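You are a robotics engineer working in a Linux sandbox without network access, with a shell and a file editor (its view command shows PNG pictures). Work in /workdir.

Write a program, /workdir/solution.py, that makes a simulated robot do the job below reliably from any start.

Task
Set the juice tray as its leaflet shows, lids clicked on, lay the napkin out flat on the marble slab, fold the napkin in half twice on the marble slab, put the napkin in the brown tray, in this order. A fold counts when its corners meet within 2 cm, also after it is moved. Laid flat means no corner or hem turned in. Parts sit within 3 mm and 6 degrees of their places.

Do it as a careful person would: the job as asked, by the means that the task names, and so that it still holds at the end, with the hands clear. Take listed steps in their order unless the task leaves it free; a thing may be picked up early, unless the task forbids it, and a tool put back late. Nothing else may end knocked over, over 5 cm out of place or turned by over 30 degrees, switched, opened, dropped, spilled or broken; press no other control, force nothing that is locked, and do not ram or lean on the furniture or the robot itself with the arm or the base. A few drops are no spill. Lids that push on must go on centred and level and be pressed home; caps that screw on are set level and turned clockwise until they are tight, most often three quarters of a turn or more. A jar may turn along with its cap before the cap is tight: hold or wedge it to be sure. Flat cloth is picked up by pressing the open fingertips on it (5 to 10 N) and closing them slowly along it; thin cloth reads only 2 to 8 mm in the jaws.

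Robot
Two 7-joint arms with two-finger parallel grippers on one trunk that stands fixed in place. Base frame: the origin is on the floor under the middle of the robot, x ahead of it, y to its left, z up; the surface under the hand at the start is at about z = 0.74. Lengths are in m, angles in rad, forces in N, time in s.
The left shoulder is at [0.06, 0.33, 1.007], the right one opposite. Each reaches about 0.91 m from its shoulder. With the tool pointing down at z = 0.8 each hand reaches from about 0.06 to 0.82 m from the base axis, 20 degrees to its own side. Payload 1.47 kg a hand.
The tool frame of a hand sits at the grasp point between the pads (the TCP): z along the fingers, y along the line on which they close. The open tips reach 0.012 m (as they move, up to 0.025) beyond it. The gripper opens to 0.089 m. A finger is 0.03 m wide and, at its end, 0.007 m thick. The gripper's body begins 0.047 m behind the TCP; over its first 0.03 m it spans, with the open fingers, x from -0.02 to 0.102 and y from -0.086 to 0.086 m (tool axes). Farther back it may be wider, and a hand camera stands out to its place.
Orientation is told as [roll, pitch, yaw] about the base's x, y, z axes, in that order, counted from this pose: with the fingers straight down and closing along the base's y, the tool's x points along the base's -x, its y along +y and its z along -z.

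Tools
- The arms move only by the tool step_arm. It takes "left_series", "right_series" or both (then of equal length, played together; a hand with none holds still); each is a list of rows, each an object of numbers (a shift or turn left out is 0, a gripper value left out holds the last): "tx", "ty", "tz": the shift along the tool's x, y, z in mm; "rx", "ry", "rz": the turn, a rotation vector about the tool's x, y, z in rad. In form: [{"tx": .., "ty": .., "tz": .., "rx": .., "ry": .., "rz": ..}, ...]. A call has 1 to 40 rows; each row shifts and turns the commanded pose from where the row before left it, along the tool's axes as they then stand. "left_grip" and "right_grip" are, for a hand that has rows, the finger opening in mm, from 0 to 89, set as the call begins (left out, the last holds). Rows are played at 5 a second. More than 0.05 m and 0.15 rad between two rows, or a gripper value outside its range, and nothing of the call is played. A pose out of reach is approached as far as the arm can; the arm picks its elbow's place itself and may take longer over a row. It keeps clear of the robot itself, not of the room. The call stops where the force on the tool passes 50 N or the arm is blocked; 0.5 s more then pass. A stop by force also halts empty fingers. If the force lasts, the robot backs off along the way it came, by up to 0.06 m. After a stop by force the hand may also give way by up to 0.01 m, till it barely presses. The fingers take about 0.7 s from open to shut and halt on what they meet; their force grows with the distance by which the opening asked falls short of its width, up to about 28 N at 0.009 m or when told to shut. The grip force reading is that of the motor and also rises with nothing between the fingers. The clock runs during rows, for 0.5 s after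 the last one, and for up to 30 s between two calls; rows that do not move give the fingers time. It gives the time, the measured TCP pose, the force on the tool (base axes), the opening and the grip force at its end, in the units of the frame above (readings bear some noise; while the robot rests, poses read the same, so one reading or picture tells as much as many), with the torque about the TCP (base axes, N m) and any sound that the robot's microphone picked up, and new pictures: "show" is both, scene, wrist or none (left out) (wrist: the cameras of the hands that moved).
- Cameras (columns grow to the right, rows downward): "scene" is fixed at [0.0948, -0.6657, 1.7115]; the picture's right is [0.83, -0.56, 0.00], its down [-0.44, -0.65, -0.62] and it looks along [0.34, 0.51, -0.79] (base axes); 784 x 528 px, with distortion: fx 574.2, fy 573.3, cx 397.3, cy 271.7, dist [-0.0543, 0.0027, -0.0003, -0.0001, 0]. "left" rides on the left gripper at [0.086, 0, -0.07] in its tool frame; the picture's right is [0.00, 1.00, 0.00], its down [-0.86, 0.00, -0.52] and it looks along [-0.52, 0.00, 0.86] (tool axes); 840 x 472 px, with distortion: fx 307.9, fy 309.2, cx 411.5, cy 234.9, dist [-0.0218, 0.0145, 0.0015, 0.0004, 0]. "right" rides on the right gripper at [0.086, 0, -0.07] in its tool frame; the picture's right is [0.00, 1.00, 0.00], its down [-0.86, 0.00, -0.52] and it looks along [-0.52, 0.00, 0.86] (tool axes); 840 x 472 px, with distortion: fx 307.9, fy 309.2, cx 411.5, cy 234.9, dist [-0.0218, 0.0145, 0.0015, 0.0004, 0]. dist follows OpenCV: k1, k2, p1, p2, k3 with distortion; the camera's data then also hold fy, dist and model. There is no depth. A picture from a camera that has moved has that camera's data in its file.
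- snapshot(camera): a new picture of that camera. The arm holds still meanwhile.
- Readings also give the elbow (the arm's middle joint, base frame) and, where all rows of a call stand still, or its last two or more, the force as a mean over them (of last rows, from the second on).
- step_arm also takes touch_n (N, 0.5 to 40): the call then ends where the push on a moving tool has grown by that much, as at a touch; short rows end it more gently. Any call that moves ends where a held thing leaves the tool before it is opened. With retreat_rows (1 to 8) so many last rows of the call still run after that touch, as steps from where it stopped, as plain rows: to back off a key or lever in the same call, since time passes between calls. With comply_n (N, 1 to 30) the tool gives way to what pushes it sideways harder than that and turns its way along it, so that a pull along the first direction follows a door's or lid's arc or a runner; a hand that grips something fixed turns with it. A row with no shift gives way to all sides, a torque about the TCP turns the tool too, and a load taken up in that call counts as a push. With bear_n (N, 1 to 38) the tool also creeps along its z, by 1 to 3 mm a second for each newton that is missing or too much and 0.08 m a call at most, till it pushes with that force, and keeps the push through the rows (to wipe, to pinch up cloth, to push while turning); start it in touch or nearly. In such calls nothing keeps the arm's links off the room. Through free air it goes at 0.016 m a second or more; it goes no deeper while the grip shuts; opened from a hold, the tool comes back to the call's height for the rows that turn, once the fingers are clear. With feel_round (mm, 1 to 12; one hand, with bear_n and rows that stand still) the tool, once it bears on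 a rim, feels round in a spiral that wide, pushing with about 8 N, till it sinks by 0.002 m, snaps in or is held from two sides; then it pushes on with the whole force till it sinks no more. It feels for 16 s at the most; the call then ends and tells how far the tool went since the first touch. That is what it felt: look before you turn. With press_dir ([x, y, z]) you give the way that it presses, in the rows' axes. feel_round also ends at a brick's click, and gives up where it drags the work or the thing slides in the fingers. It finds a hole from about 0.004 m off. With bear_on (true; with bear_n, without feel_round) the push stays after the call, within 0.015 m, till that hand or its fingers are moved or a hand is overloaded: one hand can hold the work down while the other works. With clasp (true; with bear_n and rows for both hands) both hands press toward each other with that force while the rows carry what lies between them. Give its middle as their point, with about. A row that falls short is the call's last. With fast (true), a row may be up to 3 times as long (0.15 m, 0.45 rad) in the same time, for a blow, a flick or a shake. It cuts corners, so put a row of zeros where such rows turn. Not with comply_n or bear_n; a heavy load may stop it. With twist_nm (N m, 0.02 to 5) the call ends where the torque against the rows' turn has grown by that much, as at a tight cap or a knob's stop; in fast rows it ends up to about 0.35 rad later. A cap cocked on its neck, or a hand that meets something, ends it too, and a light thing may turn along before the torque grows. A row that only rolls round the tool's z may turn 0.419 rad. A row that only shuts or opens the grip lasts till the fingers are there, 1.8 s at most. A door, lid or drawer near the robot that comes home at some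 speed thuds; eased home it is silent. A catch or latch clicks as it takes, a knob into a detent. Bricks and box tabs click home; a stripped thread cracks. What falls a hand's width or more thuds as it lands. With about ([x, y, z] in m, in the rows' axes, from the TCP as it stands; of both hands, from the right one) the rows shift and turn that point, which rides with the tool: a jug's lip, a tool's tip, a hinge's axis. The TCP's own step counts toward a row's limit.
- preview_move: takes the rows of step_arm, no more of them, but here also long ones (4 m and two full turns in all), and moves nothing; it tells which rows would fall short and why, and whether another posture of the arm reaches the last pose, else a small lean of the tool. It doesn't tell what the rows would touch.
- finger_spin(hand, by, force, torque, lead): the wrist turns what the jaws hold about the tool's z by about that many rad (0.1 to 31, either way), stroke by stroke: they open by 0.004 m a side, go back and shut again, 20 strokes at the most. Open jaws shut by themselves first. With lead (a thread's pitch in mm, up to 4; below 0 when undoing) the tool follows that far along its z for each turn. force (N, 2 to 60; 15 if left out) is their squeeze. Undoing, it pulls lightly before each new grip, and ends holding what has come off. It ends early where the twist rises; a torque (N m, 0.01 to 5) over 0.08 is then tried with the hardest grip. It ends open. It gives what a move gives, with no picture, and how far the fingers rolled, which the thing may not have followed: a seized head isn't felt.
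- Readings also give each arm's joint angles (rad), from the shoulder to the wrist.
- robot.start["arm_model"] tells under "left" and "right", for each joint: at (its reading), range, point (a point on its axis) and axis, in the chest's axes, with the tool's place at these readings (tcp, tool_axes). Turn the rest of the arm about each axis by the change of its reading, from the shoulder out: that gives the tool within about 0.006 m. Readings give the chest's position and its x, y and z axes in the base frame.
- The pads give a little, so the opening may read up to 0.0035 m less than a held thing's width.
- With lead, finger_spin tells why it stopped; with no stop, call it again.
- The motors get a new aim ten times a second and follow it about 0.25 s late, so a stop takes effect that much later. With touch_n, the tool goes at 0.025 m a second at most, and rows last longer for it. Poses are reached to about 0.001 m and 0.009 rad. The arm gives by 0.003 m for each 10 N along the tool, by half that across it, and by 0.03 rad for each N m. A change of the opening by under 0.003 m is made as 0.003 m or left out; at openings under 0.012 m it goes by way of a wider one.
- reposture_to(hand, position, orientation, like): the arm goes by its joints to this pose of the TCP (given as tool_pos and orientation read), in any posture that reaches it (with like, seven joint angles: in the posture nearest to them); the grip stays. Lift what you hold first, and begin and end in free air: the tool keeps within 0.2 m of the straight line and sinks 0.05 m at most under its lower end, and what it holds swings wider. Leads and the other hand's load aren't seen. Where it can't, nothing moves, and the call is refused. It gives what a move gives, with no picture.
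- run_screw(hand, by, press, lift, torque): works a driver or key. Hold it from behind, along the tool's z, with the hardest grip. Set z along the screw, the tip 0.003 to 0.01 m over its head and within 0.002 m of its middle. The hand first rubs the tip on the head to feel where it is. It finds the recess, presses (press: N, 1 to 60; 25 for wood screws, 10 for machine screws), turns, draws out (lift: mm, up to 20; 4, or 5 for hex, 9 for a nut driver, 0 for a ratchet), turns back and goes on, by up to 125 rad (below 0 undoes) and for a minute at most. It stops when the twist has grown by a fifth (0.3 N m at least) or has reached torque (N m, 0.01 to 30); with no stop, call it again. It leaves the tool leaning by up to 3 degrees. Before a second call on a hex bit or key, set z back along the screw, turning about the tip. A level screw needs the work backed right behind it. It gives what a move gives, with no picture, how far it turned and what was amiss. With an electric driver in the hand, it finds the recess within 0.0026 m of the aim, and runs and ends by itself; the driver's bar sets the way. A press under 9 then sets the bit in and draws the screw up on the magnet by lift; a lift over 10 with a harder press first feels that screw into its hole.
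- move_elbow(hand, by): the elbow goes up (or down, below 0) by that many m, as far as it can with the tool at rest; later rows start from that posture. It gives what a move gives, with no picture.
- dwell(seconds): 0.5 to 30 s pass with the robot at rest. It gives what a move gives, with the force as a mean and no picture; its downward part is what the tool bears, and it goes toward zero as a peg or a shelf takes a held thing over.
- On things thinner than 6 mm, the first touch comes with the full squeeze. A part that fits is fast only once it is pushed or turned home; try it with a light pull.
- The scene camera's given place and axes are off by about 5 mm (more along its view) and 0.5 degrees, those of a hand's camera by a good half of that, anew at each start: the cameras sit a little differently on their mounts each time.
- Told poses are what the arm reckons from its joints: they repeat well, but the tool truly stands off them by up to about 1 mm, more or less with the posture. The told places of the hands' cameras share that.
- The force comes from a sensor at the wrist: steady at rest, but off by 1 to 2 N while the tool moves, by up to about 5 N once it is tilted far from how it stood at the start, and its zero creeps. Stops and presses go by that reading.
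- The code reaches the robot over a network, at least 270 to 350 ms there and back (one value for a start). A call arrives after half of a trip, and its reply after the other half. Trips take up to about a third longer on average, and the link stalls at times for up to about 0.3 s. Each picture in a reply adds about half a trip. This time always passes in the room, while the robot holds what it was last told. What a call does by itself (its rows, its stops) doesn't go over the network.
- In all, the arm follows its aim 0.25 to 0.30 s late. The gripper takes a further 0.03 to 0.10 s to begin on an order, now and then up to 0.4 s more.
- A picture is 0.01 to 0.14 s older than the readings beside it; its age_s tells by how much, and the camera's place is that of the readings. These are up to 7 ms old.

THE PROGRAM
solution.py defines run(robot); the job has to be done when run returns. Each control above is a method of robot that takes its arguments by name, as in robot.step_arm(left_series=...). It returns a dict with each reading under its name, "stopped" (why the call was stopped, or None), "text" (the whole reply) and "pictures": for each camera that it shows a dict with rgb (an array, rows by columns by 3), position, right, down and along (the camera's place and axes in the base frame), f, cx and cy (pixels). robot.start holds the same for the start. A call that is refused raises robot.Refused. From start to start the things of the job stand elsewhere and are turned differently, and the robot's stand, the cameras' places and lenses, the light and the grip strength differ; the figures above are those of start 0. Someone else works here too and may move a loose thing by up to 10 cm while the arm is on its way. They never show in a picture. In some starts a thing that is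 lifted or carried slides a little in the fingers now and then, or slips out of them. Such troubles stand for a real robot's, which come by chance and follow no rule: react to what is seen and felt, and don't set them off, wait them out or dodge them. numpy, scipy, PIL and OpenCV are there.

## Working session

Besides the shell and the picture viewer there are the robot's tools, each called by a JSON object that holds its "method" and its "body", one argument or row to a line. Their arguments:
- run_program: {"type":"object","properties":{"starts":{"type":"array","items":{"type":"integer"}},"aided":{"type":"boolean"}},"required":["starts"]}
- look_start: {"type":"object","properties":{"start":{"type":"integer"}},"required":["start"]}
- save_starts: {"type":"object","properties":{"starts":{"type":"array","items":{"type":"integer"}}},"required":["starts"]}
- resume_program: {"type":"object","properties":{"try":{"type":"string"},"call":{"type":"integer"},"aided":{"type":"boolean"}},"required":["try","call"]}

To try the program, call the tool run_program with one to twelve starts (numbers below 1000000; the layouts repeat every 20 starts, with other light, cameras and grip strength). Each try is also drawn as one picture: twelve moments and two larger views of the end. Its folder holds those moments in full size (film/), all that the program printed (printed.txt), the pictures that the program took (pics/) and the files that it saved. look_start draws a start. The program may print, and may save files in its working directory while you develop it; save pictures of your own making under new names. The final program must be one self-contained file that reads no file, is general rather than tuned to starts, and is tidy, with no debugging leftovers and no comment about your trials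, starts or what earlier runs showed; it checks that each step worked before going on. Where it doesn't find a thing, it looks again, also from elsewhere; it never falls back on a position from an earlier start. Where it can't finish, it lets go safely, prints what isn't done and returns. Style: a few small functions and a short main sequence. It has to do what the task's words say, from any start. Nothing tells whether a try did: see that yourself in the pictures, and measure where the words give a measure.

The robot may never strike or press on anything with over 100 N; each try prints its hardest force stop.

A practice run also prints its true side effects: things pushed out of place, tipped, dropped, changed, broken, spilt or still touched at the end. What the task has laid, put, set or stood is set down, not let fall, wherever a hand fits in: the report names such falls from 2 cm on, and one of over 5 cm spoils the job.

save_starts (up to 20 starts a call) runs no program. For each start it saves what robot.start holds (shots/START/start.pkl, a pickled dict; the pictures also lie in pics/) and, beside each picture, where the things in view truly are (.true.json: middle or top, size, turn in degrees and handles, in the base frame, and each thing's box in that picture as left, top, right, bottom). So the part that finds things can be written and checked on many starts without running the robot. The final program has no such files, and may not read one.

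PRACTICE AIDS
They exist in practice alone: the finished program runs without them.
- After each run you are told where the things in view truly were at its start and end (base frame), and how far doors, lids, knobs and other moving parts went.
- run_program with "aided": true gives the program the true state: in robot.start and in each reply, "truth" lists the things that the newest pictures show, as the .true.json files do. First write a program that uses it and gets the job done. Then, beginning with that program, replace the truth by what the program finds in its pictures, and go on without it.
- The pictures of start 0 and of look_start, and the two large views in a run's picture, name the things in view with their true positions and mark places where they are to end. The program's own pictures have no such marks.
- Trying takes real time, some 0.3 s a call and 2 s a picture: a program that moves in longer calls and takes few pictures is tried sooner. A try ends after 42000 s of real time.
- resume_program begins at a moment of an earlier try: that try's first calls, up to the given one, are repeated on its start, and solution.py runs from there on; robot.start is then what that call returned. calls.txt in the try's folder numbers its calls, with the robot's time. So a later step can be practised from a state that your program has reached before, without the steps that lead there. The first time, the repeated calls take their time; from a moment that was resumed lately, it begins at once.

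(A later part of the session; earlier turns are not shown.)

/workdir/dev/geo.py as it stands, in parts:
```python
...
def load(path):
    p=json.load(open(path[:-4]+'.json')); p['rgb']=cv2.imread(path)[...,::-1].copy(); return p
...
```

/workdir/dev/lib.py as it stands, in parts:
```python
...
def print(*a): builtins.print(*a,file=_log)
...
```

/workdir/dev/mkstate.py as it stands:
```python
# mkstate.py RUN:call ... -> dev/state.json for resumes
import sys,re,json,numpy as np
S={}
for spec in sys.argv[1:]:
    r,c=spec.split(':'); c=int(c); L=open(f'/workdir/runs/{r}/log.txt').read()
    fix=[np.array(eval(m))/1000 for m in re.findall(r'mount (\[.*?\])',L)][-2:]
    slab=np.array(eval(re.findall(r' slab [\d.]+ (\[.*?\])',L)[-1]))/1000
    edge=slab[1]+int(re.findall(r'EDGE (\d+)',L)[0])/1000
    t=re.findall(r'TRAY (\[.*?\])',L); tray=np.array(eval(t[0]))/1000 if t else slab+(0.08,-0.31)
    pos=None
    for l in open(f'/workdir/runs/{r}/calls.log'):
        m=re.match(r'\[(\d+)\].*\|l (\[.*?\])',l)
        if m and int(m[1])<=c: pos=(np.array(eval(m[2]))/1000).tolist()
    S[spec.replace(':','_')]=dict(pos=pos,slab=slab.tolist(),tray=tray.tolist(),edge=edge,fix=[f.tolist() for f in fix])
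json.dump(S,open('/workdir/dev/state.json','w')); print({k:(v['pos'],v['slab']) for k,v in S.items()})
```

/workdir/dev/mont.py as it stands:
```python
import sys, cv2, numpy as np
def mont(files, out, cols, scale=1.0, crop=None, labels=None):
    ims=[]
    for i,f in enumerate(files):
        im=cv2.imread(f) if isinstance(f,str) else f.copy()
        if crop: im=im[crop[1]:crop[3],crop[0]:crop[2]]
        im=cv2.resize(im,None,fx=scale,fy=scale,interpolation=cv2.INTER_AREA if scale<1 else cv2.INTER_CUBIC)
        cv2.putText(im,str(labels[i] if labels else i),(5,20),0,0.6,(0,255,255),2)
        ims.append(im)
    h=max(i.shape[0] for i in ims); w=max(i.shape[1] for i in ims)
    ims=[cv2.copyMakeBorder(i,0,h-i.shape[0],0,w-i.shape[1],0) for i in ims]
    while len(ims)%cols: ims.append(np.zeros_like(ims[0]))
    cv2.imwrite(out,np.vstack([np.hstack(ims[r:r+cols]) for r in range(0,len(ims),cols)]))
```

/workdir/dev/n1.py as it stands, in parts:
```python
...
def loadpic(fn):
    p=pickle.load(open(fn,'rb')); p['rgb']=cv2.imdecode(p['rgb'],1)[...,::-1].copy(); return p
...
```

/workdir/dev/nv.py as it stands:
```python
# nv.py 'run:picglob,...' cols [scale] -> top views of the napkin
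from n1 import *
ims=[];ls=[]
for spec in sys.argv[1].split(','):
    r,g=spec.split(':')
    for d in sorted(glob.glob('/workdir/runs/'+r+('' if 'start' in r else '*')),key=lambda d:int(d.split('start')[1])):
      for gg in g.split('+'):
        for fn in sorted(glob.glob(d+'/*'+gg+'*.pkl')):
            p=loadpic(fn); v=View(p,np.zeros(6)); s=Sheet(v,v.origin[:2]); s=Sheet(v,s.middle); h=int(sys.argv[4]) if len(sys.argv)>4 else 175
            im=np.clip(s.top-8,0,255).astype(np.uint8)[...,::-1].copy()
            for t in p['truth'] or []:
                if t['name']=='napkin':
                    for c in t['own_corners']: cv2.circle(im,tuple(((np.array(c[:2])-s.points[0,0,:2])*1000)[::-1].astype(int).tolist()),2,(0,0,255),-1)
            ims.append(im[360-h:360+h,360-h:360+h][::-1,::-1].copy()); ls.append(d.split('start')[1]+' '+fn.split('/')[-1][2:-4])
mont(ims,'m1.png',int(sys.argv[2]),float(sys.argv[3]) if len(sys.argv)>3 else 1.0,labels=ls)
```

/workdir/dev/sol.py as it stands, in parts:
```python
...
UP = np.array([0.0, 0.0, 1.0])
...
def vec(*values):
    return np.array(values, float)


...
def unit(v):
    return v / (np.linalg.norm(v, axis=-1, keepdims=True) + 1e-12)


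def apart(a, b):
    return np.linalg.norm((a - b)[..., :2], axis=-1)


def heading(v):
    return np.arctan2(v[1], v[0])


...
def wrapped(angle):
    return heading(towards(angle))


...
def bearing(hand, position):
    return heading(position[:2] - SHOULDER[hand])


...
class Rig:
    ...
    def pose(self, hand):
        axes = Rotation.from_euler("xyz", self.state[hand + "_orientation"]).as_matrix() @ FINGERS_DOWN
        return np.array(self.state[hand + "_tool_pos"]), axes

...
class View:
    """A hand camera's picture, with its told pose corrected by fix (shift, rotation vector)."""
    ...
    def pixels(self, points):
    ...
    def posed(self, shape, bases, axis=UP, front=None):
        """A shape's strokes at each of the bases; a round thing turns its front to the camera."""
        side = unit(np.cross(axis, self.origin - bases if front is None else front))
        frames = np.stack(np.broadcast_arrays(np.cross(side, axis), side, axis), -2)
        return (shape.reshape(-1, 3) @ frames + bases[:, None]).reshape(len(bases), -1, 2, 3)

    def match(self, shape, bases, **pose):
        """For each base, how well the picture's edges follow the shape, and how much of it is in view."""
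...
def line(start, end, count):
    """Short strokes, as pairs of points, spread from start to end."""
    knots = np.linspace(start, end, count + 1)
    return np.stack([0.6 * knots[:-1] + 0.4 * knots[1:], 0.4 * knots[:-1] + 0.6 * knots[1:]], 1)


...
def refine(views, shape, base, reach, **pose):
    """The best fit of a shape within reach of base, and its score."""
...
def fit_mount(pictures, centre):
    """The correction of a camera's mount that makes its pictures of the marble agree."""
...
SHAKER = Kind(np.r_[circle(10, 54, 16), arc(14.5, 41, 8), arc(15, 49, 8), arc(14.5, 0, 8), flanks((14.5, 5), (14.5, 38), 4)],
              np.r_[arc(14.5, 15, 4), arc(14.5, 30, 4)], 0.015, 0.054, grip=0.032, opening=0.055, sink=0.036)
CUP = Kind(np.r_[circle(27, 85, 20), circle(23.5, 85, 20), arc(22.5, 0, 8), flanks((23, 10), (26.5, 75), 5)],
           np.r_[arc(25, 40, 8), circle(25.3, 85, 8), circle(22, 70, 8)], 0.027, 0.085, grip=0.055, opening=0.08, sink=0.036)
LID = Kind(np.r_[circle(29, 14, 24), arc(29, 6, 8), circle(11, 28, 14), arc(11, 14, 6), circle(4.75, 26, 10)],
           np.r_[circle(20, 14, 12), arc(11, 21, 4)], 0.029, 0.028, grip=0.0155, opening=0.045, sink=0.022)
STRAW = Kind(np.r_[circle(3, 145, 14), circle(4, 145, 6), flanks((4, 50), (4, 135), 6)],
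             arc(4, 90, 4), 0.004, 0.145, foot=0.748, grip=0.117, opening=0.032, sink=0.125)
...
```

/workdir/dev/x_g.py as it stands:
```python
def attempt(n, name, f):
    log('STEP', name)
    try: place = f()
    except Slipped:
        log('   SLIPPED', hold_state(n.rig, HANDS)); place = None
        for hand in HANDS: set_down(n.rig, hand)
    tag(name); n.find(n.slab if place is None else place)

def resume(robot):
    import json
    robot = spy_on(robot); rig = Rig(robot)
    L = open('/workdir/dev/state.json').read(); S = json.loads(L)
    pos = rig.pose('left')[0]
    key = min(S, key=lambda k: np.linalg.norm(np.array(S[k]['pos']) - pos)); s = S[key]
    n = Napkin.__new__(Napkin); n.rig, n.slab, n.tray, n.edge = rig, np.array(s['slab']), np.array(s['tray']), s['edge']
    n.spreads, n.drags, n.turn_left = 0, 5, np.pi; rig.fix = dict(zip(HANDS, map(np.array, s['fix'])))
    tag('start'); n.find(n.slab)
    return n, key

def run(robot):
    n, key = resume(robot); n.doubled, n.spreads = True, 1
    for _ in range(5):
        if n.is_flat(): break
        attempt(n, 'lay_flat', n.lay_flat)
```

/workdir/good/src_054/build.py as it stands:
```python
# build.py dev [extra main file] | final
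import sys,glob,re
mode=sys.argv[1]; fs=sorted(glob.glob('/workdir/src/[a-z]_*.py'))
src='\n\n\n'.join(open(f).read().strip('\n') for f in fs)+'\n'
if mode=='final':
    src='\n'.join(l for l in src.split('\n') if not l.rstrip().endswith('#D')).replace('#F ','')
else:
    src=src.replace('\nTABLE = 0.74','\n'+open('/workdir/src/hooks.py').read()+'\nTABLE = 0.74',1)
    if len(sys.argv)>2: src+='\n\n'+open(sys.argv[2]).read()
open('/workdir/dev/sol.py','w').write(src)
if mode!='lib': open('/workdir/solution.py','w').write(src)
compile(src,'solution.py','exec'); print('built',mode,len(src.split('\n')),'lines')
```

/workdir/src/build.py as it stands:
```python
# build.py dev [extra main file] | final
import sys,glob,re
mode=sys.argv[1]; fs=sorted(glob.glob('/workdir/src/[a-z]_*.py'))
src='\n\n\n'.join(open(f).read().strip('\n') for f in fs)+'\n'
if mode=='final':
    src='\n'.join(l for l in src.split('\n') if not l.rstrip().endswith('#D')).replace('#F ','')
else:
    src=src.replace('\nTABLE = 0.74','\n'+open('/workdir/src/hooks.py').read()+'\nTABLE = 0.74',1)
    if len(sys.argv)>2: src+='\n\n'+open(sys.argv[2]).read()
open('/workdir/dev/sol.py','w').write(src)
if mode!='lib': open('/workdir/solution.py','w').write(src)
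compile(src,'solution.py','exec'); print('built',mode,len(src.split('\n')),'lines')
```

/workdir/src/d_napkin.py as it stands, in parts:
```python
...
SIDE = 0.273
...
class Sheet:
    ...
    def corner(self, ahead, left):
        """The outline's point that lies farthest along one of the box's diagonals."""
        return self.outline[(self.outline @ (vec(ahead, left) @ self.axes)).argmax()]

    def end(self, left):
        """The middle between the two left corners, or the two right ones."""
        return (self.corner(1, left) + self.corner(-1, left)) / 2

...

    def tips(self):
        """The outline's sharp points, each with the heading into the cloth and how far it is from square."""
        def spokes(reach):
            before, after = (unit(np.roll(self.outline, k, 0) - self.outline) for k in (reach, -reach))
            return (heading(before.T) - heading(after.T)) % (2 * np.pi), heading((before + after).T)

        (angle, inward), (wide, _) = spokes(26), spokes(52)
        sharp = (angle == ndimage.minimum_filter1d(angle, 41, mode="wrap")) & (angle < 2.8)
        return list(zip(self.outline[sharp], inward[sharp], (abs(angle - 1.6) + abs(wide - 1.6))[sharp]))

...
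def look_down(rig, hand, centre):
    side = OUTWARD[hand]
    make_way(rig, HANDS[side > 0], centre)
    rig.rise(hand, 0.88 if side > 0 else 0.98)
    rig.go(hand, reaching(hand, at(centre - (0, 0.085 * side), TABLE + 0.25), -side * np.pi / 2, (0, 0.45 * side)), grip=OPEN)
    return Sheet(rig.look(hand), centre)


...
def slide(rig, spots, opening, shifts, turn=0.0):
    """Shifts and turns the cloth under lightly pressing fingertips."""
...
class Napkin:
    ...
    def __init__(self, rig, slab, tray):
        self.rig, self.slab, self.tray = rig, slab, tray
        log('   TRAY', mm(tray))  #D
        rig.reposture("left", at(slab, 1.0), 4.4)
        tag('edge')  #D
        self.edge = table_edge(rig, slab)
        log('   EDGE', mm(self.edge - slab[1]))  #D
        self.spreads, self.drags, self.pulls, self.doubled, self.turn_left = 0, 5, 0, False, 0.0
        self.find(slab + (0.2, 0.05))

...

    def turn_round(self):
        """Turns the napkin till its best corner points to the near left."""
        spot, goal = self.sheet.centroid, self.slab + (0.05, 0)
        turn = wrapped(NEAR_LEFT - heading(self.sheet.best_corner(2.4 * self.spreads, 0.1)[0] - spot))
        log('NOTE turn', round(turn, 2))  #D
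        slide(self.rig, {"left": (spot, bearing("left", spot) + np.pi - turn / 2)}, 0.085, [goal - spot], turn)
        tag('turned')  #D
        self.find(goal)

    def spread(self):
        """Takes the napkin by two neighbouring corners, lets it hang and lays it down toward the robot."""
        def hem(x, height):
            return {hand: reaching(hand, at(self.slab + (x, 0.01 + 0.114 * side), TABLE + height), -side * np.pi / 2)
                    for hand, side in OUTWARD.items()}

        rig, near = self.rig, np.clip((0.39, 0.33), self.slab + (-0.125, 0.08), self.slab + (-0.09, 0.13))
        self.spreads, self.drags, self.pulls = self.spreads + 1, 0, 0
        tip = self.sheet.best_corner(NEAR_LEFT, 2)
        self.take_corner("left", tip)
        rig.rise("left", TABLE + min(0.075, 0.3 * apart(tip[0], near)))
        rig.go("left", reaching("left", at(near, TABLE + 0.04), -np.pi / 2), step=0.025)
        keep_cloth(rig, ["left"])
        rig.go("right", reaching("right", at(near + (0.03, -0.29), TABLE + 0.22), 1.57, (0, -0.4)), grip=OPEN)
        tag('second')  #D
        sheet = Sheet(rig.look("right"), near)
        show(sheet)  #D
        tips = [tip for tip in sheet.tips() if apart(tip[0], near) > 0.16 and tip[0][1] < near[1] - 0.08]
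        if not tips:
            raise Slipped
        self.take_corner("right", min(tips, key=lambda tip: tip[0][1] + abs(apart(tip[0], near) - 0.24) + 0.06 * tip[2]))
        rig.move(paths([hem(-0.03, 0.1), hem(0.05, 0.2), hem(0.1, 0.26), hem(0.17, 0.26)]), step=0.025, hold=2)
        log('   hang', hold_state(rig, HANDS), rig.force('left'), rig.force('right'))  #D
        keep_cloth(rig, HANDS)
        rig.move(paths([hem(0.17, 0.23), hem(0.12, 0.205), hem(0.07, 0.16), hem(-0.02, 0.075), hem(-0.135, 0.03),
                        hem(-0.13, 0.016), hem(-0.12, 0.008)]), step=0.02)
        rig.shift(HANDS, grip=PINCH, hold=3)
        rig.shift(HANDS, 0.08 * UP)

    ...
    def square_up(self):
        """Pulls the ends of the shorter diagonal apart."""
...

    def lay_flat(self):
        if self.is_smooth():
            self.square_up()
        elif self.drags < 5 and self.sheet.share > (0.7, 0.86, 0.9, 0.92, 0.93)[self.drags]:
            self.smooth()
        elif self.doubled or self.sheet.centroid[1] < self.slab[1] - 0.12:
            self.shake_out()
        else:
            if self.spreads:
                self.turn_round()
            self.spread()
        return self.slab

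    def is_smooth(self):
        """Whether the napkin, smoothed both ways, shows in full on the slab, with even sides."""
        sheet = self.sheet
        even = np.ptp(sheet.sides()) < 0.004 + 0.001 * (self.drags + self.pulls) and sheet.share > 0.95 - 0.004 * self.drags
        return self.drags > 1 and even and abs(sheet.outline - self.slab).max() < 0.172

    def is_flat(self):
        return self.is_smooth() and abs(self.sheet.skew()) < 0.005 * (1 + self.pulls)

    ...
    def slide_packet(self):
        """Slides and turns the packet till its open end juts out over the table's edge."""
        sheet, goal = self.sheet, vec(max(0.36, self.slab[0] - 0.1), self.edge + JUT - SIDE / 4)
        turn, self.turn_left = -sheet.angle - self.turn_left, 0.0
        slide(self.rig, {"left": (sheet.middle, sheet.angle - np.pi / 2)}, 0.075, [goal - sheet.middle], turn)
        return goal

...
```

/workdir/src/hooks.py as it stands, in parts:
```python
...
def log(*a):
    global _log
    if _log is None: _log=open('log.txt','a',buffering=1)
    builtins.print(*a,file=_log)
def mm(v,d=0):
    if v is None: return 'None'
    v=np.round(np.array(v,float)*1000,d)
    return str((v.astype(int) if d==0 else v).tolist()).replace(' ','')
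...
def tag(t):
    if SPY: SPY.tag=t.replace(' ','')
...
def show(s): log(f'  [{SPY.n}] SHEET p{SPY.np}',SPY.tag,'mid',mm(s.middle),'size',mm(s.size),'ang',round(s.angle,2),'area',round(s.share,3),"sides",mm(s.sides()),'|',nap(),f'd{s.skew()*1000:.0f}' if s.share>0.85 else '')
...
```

```bash
cd /workdir && python - <<'E'
p='src/d_napkin.py'; s=open(p).read()
s=s.replace('''    def tips(self):
        """The outline's sharp''','''    def bluntest(self):
        """How far the bluntest corner falls short of the box's corner, and its heading."""
        ways = [vec(ahead, left) for ahead in (1, -1) for left in (1, -1)]
        return max((unit(way) @ (way * self.size / 2 - self.axes @ (self.corner(*way) - self.middle)), heading(way @ self.axes))
                   for way in ways)

    def tips(self):
        """The outline's sharp''')
s=s.replace("self.spreads, self.drags, self.pulls, self.doubled, self.turn_left = 0, 5, 0, False, 0.0","self.spreads, self.drags, self.pulls, self.combed, self.doubled, self.turn_left = 0, 5, 0, True, False, 0.0")
s=s.replace("self.spreads, self.drags, self.pulls = self.spreads + 1, 0, 0","self.spreads, self.drags, self.pulls, self.combed = self.spreads + 1, 0, 0, False")
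s=s.replace('''    def lay_flat(self):
        if self.is_smooth():
            self.square_up()
''','''    def comb(self):
        """Slides a tucked corner out over the table's edge and back, which turns it out."""
        out, turn = vec(self.slab[0] + 0.02, self.edge - 0.085), wrapped(np.pi / 2 - self.sheet.bluntest()[1])
        log('NOTE comb', round(turn, 2))  #D
        self.twirl(self.sheet.middle, out, turn)
        tag('combing'); show(look_down(self.rig, "left", out))  #D
        self.twirl(out, self.slab, np.pi / 4)
        self.drags, self.combed = 0, True

    def lay_flat(self):
        if self.is_smooth():
            self.square_up()
        elif not self.combed and self.drags > 1 and 0.015 < self.sheet.bluntest()[0] < 0.055:
            self.comb()
''')
s=s.replace('''    def turn_round(self):''','''    def twirl(self, spot, goal, turn):
        """Slides the napkin by one spot to a goal, turning it on the way."""
        slide(self.rig, {"left": (spot, bearing("left", spot) + np.pi - turn / 2)}, 0.085, [goal - spot], turn)

    def turn_round(self):''')
s=s.replace('''        slide(self.rig, {"left": (spot, bearing("left", spot) + np.pi - turn / 2)}, 0.085, [goal - spot], turn)
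        tag('turned')''','''        self.twirl(spot, goal, turn)
        tag('turned')''')
s=s.replace('''        slide(self.rig, {"left": (sheet.middle, sheet.angle - np.pi / 2)}, 0.075, [goal - sheet.middle], turn)''',
'''        spot = sheet.end(-1) + SIDE / 4 * sheet.axes[1]
        slide(self.rig, {"left": (spot, sheet.angle - np.pi / 2)}, 0.075, [goal - spot], turn)''')
s=s.replace("return self.drags > 1 and even and abs(","return self.drags > 1 and even and sheet.bluntest()[0] < 0.015 and abs(")
open(p,'w').write(s)
p='dev/x_g.py'; s=open(p).read()
s=s[:s.index('def run(')].replace("n.spreads, n.drags, n.turn_left = 0, 5, np.pi","n.spreads, n.drags, n.pulls, n.combed, n.doubled, n.turn_left = 1, 2, 0, False, False, np.pi")+'''def run(robot):
    n, key = resume(robot)
    for _ in range(5):
        if n.is_flat(): break
        attempt(n, 'lay_flat', n.lay_flat)
'''
open(p,'w').write(s)
E
python dev/mkstate.py 055_start64:326; python src/build.py dev dev/x_g.py; sed -n '324,327p' runs/055_start64/calls.txt | cut -c1-100
```

```text
{'055_start64_326': ([0.46, 0.13, 1.011], [0.462, 0.226])}
built dev 1252 lines
324 674.6 s step_arm
325 677.0 s step_arm
326 677.4 s snapshot
327 680.9 s step_arm
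```

{"method": "resume_program", "body": {
  "try": "055_start64",
  "call": 326,
  "aided": true
}}

```text
start 64: the program ran to its end; ended at 767 s after 41 calls; force stops 0; side effects: none; picture: runs/056_start64/film.png
truly, at the start (base frame, m): white spice shaker middle [0.335, -0.13, 0.767], turned -156.0 degrees; green juice cup middle [0.336, 0.022, 0.782], turned 125.0 degrees; steel straw middle [0.505, -0.371, 0.82], turned -63.0 degrees; orange juice cup middle [0.308, -0.255, 0.782], turned 179.0 degrees; steel straw middle [0.544, -0.351, 0.82], turned -63.0 degrees; green cup lid middle [0.352, -0.345, 0.754], turned -109.0 degrees; orange cup lid middle [0.385, -0.253, 0.754], turned -102.0 degrees; napkin middle [0.6, 0.241, 0.759], its own corners [[0.69, 0.269, 0.758], [0.707, 0.205, 0.741], [0.58, 0.111, 0.756], [0.558, 0.313, 0.761]], 34% lying open; marble slab top [0.465, 0.225, 0.74], turned -90.0 degrees; brown tray top [0.545, -0.085, 0.746], turned -90.0 degrees; brown tray middle [0.545, -0.14, 0.751], turned -90.0 degrees; steel straw holder middle [0.525, -0.361, 0.762], turned -63.0 degrees; black pulp beaker middle [0.355, -0.422, 0.767], turned -90.0 degrees; green pusher middle [0.52, -0.46, 0.781], turned -90.0 degrees; green froth sieve middle [0.44, -0.455, 0.752], turned -90.0 degrees; leaflet middle [0.807, -0.124, 0.873], turned -93.0 degrees
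truly, at the end (base frame, m): white spice shaker middle [0.546, -0.242, 0.773], turned 171.0 degrees; green juice cup middle [0.61, -0.241, 0.788], turned 89.0 degrees; steel straw middle [0.609, -0.242, 0.822], turned -50.0 degrees; orange juice cup middle [0.478, -0.243, 0.788], turned 175.0 degrees; steel straw middle [0.478, -0.244, 0.823], turned -86.0 degrees; green cup lid middle [0.61, -0.241, 0.839], turned -19.0 degrees; orange cup lid middle [0.478, -0.243, 0.839], turned 103.0 degrees; napkin middle [0.448, 0.226, 0.742], its own corners [[0.583, 0.362, 0.744], [0.587, 0.09, 0.742], [0.312, 0.088, 0.741], [0.314, 0.362, 0.741]], 100% lying open; marble slab top [0.465, 0.225, 0.74], turned -90.0 degrees; brown tray top [0.545, -0.085, 0.746], turned -90.0 degrees; black pulp beaker middle [0.355, -0.422, 0.767], turned -90.0 degrees; brown tray middle [0.545, -0.14, 0.751], turned -90.0 degrees; green froth sieve middle [0.44, -0.455, 0.752], turned -90.0 degrees; clear shot beaker middle [0.355, -0.507, 0.767], turned -90.0 degrees; orange shaft seal middle [0.455, -0.535, 0.746], turned -90.0 degrees; red feed hopper middle [0.615, -0.475, 0.76], turned -90.0 degrees
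```

```bash
cd /workdir && grep "SHEET\|NOTE\|reach" runs/056_start64/log.txt | cut -c1-170; cd dev; python nv.py '056_start64:p0' 6 0.5 215
```

```text
  [3] SHEET p1 start mid [447,229] size [276,274] ang -0.01 area 0.953 sides [268,229,266,268] | open 0.97 top 12 D61 d32
NOTE comb 2.37
  [11] SHEET p2 combing mid [481,386] size [273,273] ang 0.69 area 0.784 sides [138,268,254,295] | open 0.83 top 14 D-114 
  [19] SHEET p3 lay_flat mid [459,239] size [273,274] ang -0.18 area 0.965 sides [268,265,267,262] | open 0.98 top 12 D3 d8
  [30] SHEET p4 lay_flat mid [480,231] size [273,276] ang 0.01 area 0.983 sides [269,269,267,263] | open 0.99 top 8 D-1 d1
  [41] SHEET p5 lay_flat mid [447,227] size [274,275] ang 0.01 area 0.986 sides [268,270,268,266] | open 1.0 top 8 D0 d3
```

View /workdir/dev/m1.png

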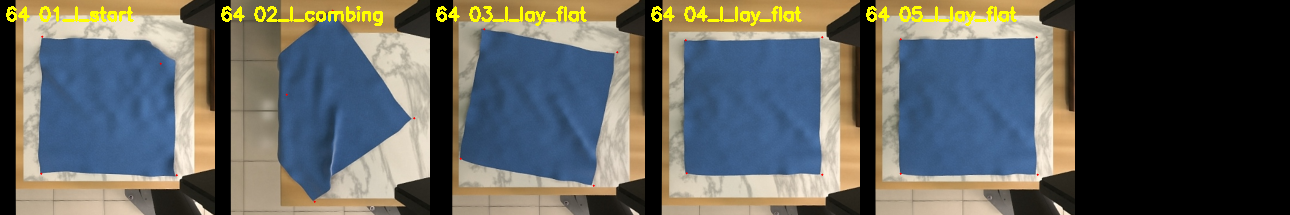

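```bash
cd /workdir/dev && python - <<'E'
from n1 import *
p=loadpic(sorted(glob.glob('/workdir/runs/055_start71/p*greenlid*.pkl'))[-1])
for t in p['truth']:
    if 'green cup lid' in t['name']: print(t)
p=loadpic(sorted(glob.glob('/workdir/runs/055_start65/p*overshaker*.pkl'))[-1])
for t in p['truth']:
    if 'shaker' in t['name']: print(t)
fs=glob.glob('/workdir/runs/038_start0/*up*')+glob.glob('/workdir/runs/039_*/*up*')+glob.glob('/workdir/runs/039_*/*held*'); print(len(fs),[f.split('runs/')[1] for f in fs[:12]])
ims=[loadpic(f)['rgb'][...,::-1].copy() for f in sorted(glob.glob('/workdir/runs/055_start71/p*greenlid*.pkl'))[-5:-1]]
mont(ims,'m1.png',2,0.7)
E
ls /workdir/dev/*.py | sed 's/.*\///' | tr '\n' ' '
```

```text
{'name': 'green cup lid', 'centre': [0.427, -0.341, 0.765], 'size': [0.058, 0.058, 0.028], 'yaw': 29.0, 'tilt': 39, 'foot_top_z': [0.733, 0.796]}
{'name': 'white spice shaker', 'centre': [0.463, -0.308, 0.755], 'size': [0.03, 0.03, 0.054], 'yaw': 58.0, 'tilt': 90, 'foot_top_z': [0.736, 0.774]}
119 ['038_start0/p17_r_overorangecup.pkl', '038_start0/p22_r_loworangecup.pkl', '038_start0/p26_r_neargreencup.pkl', '038_start0/p21_r_thereorangecup.pkl', '038_start0/p32_r_lowgreencup.pkl', '038_start0/p33_r_leftgreencup.pkl', '038_start0/p54_r_up0straw.pkl', '038_start0/p20_r_uporangecup.pkl', '038_start0/p38_r_uporangelid.pkl', '038_start0/p46_r_upgreenlid.pkl', '038_start0/p12_r_upshaker.pkl', '038_start0/p19_r_gotorangecup.pkl']
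asm.py calib.py cl.py core.py ct.py d_napkin_v1.py data.py dbg.py dn.py edge.py fv.py geo.py kin.py layouts.py lib.py mkstate.py mont.py n1.py n2.py n3.py n4.py nv.py o1.py o2.py off.py orth.py ortho.py pics.py pv.py s1.py s2.py s3.py s4.py s5.py s6.py s7.py s8.py sh.py sh2.py sm.py sol.py t1.py tcal.py x_cl.py x_f.py x_g.py x_off.py 
```

View /workdir/dev/m1.png

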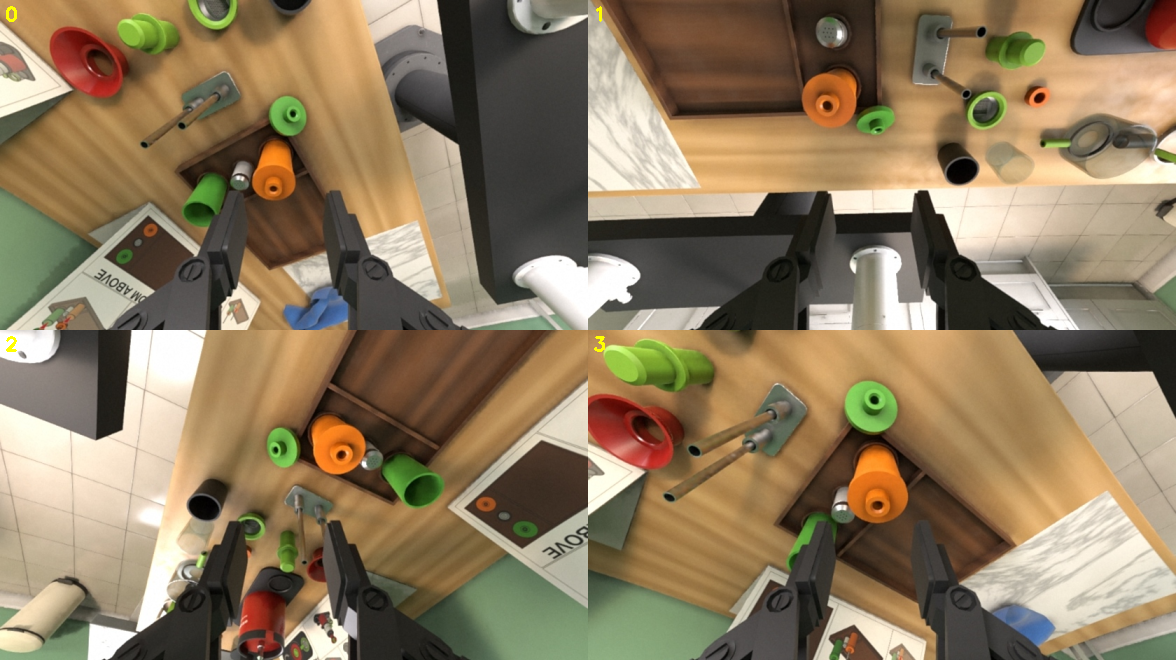

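```bash
cd /workdir/dev && grep -h "held " ../runs/038_start0/log.txt ../runs/039_*/log.txt | cut -c4-60 | grep -v "tilt 0" | head -20; grep -h "held " ../runs/038_start0/log.txt | cut -c4-50 | tr '\n' ';' | cut -c1-900; python - <<'E'
import pickle,glob,cv2,numpy as np
from mont import mont
fs=[f for k in('thereshaker','theregreencup','thereorangelid','there0straw','lowshaker','lowgreencup','loworangelid','low0straw') for f in sorted(glob.glob(f'/workdir/runs/038_start0/*{k}*'))[:1]]
def ld(f):
    p=pickle.load(open(f,'rb')); r=p['rgb']
    return r[...,::-1].copy() if r.ndim==3 else cv2.imdecode(r,1)
mont([ld(f)[60:440,260:560].copy() for f in fs],'m1.png',4,0.9,labels=[f.split('_r_')[1][:-4] for f in fs])
E
```

```text
] t=84  |r [422,-285,985] F[-0.3, -0.2, 0.5] w0.0 g15 FLI
held orange cup there [88,32,-212] tilt 84 w 0.0
held orange cup low [52,235,-77] tilt 88 w 0.0
held 1 straw there [-1,0,-70] tilt 1 w 8.1
held 1 straw low [-1,0,-71] tilt 1 w 8.1
held shaker low [1,-1,-31] tilt 1 w 29.6
held shaker low [1,0,-30] tilt 1 w 29.7
held green lid low [-1,0,-26] tilt 1 w 21.3
held 0 straw low [1,1,-71] tilt 1 w 7.5
held green cup low [0,0,-37] tilt 1 w 53.3
held orange lid low [0,1,-27] tilt 1 w 21.7
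held 1 straw low [-1,2,-70] tilt 1 w 8.1
held orange cup low [0,1,-36] tilt 1 w 53.2
held orange lid low [0,-1,-27] tilt 1 w 21.9
held shaker low [1,-1,-31] tilt 1 w 30.0
held green cup low [-1,1,-38] tilt 1 w 53.2
held green lid low [0,1,-26] tilt 1 w 21.6
held 0 straw low [1,0,-70] tilt 1 w 8.0
held orange cup low [-1,0,-38] tilt 1 w 52.4
] t=160  |r [413,-320,914] F[0.3, -0.1, 0.1] w0.0 g21 sto
held shaker got [1,0,-29] tilt 0 w 29.7;held shaker up [2,0,-43] tilt 0 w 28.9;held shaker there [1,0,-44] tilt 0 w 28.9;held shaker low [0,1,-44] tilt 0 w 28.9;held orange cup got [0,1,-38] tilt 0 w 53.2;held orange cup up [-1,0,-38] tilt 0 w 53.2;] t=84  |r [422,-285,985] F[-0.3, -0.2, 0.5] w0;held orange cup there [88,32,-212] tilt 84 w 0.;held orange cup low [52,235,-77] tilt 88 w 0.0;held green cup got [-1,0,-38] tilt 0 w 53.2;held green cup up [0,0,-39] tilt 0 w 53.2;held green cup there [-1,0,-38] tilt 0 w 53.2;held green cup low [-1,0,-38] tilt 0 w 53.2;held orange lid got [0,1,-27] tilt 0 w 21.6;held orange lid up [0,0,-27] tilt 0 w 21.6;held orange lid there [-1,0,-27] tilt 0 w 21.6;held orange lid low [0,1,-27] tilt 0 w 21.6;held green lid got [0,0,-30] tilt 0 w 21.3;held green lid up [1,1,-30] tilt 0 w 21.3;held green lid there [0,0,-30] tilt 0 w 21.3;held green lid low [-1,1
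```

View /workdir/dev/m1.png

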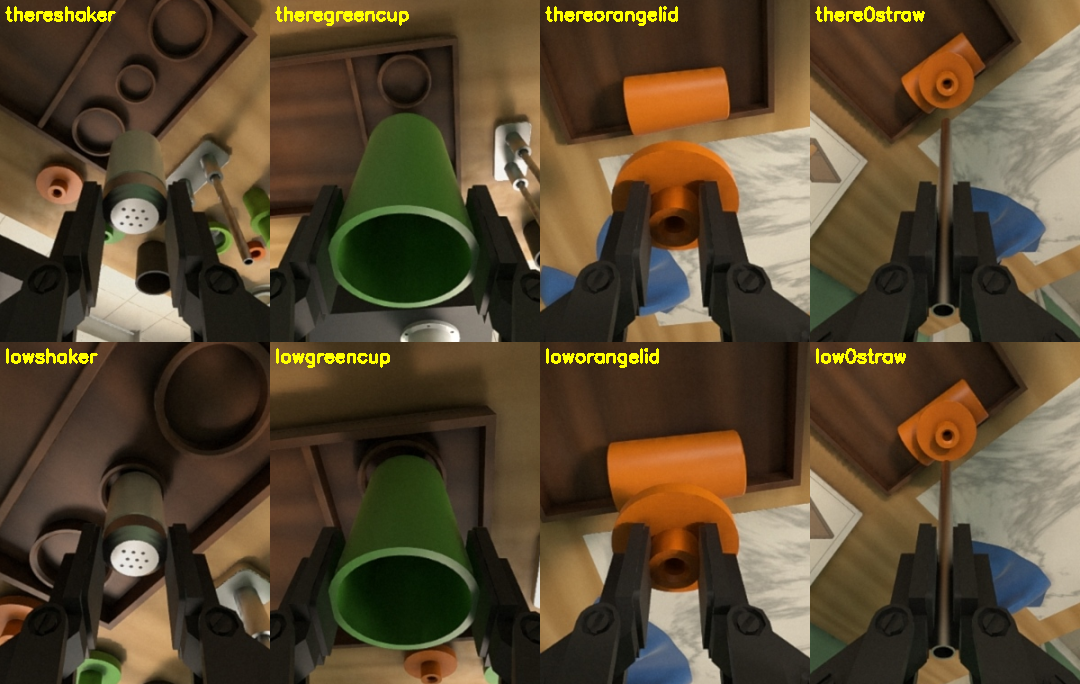

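```bash
cd /workdir/dev && cat > ih.py <<'E'
from n1 import *
import sol
sol.log=lambda *a:None
def ld(f):
    p=pickle.load(open(f,'rb'))
    if p['rgb'].ndim!=3: p['rgb']=cv2.imdecode(p['rgb'],1)[...,::-1].copy()
    return p
def hand(p):
    R=np.array([p['right'],p['down'],p['along']]).T
    a=np.arctan2(0.52,0.86); M=np.array([[0,1,0],[-np.cos(a),0,-np.sin(a)],[-np.sin(a),0,np.cos(a)]]).T
    ax=R@M.T; return np.array(p['position'])-ax@[0.086,0,-0.07],ax
K={'shaker':(SHAKER,'white spice shaker'),'orangecup':(CUP,'orange juice cup'),'greencup':(CUP,'green juice cup'),'orangelid':(LID,'orange cup lid'),'greenlid':(LID,'green cup lid'),'straw':(STRAW,'steel straw')}
def est(view,pose,kind,base,dxs):
    position,axes=pose; pivot=position+0.015*axes[:,2]
    s,p,x=(g.ravel() for g in np.meshgrid(np.arange(-0.006,0.026,0.0005),np.arange(-0.45,0.451,0.015),dxs))
    spin=Rotation.from_rotvec(p[:,None]*axes[:,1]); tops=spin.apply(UP)
    bases=pivot+spin.apply(base-pivot)-s[:,None]*tops+x[:,None]*axes[:,0]
    sc=np.concatenate([view.match(kind.edges,bases[i:i+5000],axis=tops[i:i+5000])[0] for i in range(0,len(s),5000)])
    i=sc.argmax(); return s[i],p[i],x[i],sc[i],(bases[i]-base)@axes[:,0]
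if __name__=='__main__':
  R={}
  for d in ['/workdir/runs/038_start0']+sorted(glob.glob('/workdir/runs/039_*')):
    ps=[ld(f) for f in sorted(glob.glob(d+'/*_r_marble.pkl'))]
    if not ps: continue
    fix=fit_mount(ps,hand(ps[0])[0][:2])
    for f in sorted(glob.glob(d+'/*_r_low*.pkl')+glob.glob(d+'/*_r_there*.pkl')):
        k=[k for k in K if k in f.split('/')[-1]][0]; kind,tn=K[k]; p=ld(f); pose=hand(p)
        ts=[t for t in p.get('truth') or [] if t['name']==tn]
        if not ts: continue
        t=min(ts,key=lambda t:apart(np.array(t['centre']),pose[0]))
        if apart(np.array(t['centre']),pose[0])>0.01: continue
        base=np.array(t['centre'])-kind.height/2*UP
        v=View(p,fix)
        R.setdefault(k[-3:],[]).append(np.r_[est(v,pose,kind,base,[0.]),est(v,pose,kind,base,np.arange(-0.003,0.0031,0.001))])
  for k,r in R.items():
    r=np.array(r)*np.tile([1000,57,1000,1,1000],2); print(k,len(r),'\n mean',r.mean(0).round(1),'\n sd  ',r.std(0).round(1),'\n max ',abs(r).max(0).round(1),'min score',r[:,3].min().round(2))
E
python ih.py
```

```text
ker 14 
 mean [ 4.4  2.3  0.   0.4  1.7  5.4  3.4 -1.3  0.4  1.3] 
 sd   [6.  7.7 0.  0.1 6.8 6.7 8.6 2.1 0.1 7.9] 
 max  [16.  23.1  0.   0.6 18.3 21.  24.8  3.   0.6 17.6] min score 0.22
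cup 26 
 mean [ 0.4 -0.6  0.   0.4 -0.6  0.8 -0.1 -0.7  0.4 -0.8] 
 sd   [2.6 2.6 0.  0.1 2.9 2.8 2.3 2.1 0.1 4. ] 
 max  [ 7.5  6.8  0.   0.6  8.   7.5  6.8  3.   0.6 10.2] min score 0.24
lid 28 
 mean [ 4.8 -3.7  0.   0.3 -2.7  5.9 -6.6  0.6  0.3 -3.8] 
 sd   [6.8 8.  0.  0.1 5.3 7.4 8.8 2.  0.1 5.5] 
 max  [21.  19.7  0.   0.5 13.8 22.  25.6  3.   0.5 15. ] min score 0.16
raw 28 
 mean [ 0.7  0.2  0.   0.3  0.1  0.3  0.5 -1.1  0.3 -0.6] 
 sd   [ 2.8 13.5  0.   0.2 28.2  3.8 15.3  2.3  0.2 32.6] 
 max  [ 5.5 25.7  0.   0.7 55.7  7.5 25.7  3.   0.7 57.7] min score 0.14
```

```bash
cd /workdir/dev && cat > ih2.py <<'E'
from ih import *
import functools
def draw(v,shape,base,axis,im,col):
    for a,b in v.pixels(v.posed(shape,base[None],axis=axis))[0]: cv2.line(im,tuple((a*3).astype(int).tolist()),tuple((b*3).astype(int).tolist()),col,2)
ims=[]
d='/workdir/runs/038_start0'
ps=[ld(f) for f in sorted(glob.glob(d+'/*_r_marble.pkl'))]
print(len(ps))
d=sorted(glob.glob('/workdir/runs/039_*'))[1]; print(d,len(glob.glob('/workdir/runs/039_*')),[f.split('_r_')[-1][:-4] for f in sorted(glob.glob(d+'/*pkl'))][8:22])
ps=[ld(f) for f in sorted(glob.glob(d+'/*_r_marble.pkl'))]; fix=fit_mount(ps,hand(ps[0])[0][:2])
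for k in ('shaker','greencup','orangelid','0straw'):
    f=sorted(glob.glob(d+f'/*_r_low{k}*'))[0]; kind,tn=K[k.lstrip('0')]; p=ld(f); pose=hand(p); v=View(p,fix)
    t=min([t for t in p['truth'] if t['name']==tn],key=lambda t:apart(np.array(t['centre']),pose[0])); base=np.array(t['centre'])-kind.height/2*UP
    b,sc=refine([v],kind.edges,base,0.004); print(k,mm((b-pose[0])@pose[1],1),sc)
    im=cv2.resize(p['rgb'][...,::-1],None,fx=3,fy=3); draw(v,kind.edges,b,UP,im,(255,0,255)); ims.append(im[450:1260,940:1540].copy())
mont(ims,'m1.png',4,0.55)
E
python ih2.py
```

```text
3
/workdir/runs/039_start10 12 ['rings', 'overshaker', 'nearshaker', 'lowshaker', 'leftshaker', 'overorangecup', 'nearorangecup', 'loworangecup', 'leftorangecup', 'overgreencup', 'neargreencup', 'overgreencup', 'neargreencup', 'lowgreencup']
shaker [1.4,0.1,57.3] 0.5022904872894287
greencup [1.3,0.2,79.6] 0.6435402035713196
orangelid [1.4,0.3,39.6] 0.4312022626399994
0straw [-1.9,-0.6,143.7] 0.6732480525970459
```

View /workdir/dev/m1.png

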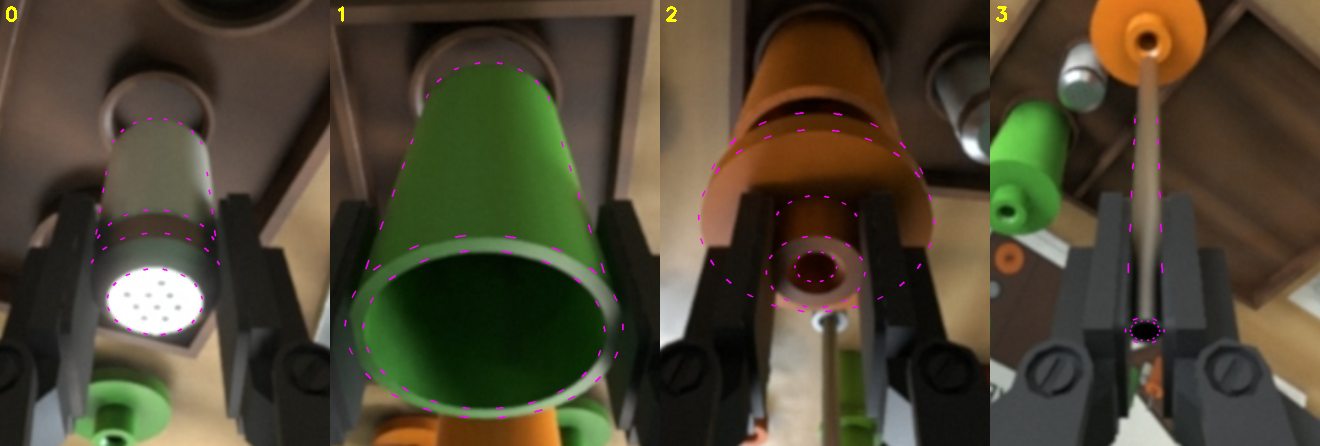

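```bash
cd /workdir/dev && cat > ih3.py <<'E'
from ih import *
R={}
for d in sorted(glob.glob('/workdir/runs/039_*')):
    ps=[ld(f) for f in sorted(glob.glob(d+'/*_r_marble.pkl'))]
    if not ps: continue
    fix=fit_mount(ps,hand(ps[0])[0][:2])
    for f in sorted(glob.glob(d+'/*_r_low*.pkl')):
        k=[k for k in K if k in f.split('/')[-1]][0]; kind,tn=K[k]; p=ld(f); pose=hand(p)
        ts=[t for t in p.get('truth') or [] if t['name']==tn]
        if not ts: continue
        t=min(ts,key=lambda t:apart(np.array(t['centre']),pose[0]))
        if apart(np.array(t['centre']),pose[0])>0.01: continue
        base=np.array(t['centre'])-kind.height/2*UP
        v=View(p,fix); b,sc=refine([v],kind.edges,base,0.004)
        R.setdefault(k[-3:],[]).append(np.r_[est(v,pose,kind,b,[0.]),sc,(b-base)@pose[1][:,:2]])
for k,r in R.items():
    r=np.array(r)*[1000,57,1000,1,1000,1,1000,1000]; print(k,len(r),'\n mean',r.mean(0).round(2),'\n sd  ',r.std(0).round(2),'\n max ',abs(r).max(0).round(2),'min score',r[:,3].min().round(2),'max gain',(r[:,3]-r[:,5]).max().round(2))
E
python ih3.py
```

```text
ker 12 
 mean [-0.04  0.78  0.    0.53  0.59  0.49  0.48  0.71] 
 sd   [0.32 1.18 0.   0.05 0.88 0.06 1.51 1.61] 
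 max  [0.5  2.57 0.   0.61 1.98 0.57 2.77 3.88] min score 0.41 max gain 0.1
cup 24 
 mean [ 0.06 -0.21  0.    0.55 -0.23  0.52 -0.1   0.53] 
 sd   [1.19 0.93 0.   0.1  1.04 0.12 2.   1.45] 
 max  [4.5  2.56 0.   0.69 2.85 0.69 4.19 3.38] min score 0.33 max gain 0.2
lid 24 
 mean [ 0.04 -0.11  0.    0.47 -0.08  0.44  0.75 -0.08] 
 sd   [0.85 2.18 0.   0.1  1.02 0.13 1.73 1.67] 
 max  [2.5  5.98 0.   0.64 3.02 0.64 4.05 4.34] min score 0.28 max gain 0.11
raw 24 
 mean [ 0.38  1.85  0.    0.66  4.18  0.63  0.61 -0.36] 
 sd   [0.77 3.24 0.   0.04 7.26 0.06 2.92 1.72] 
 max  [ 1.5   7.7   0.    0.72 17.29  0.72  5.15  3.27] min score 0.55 max gain 0.23
```

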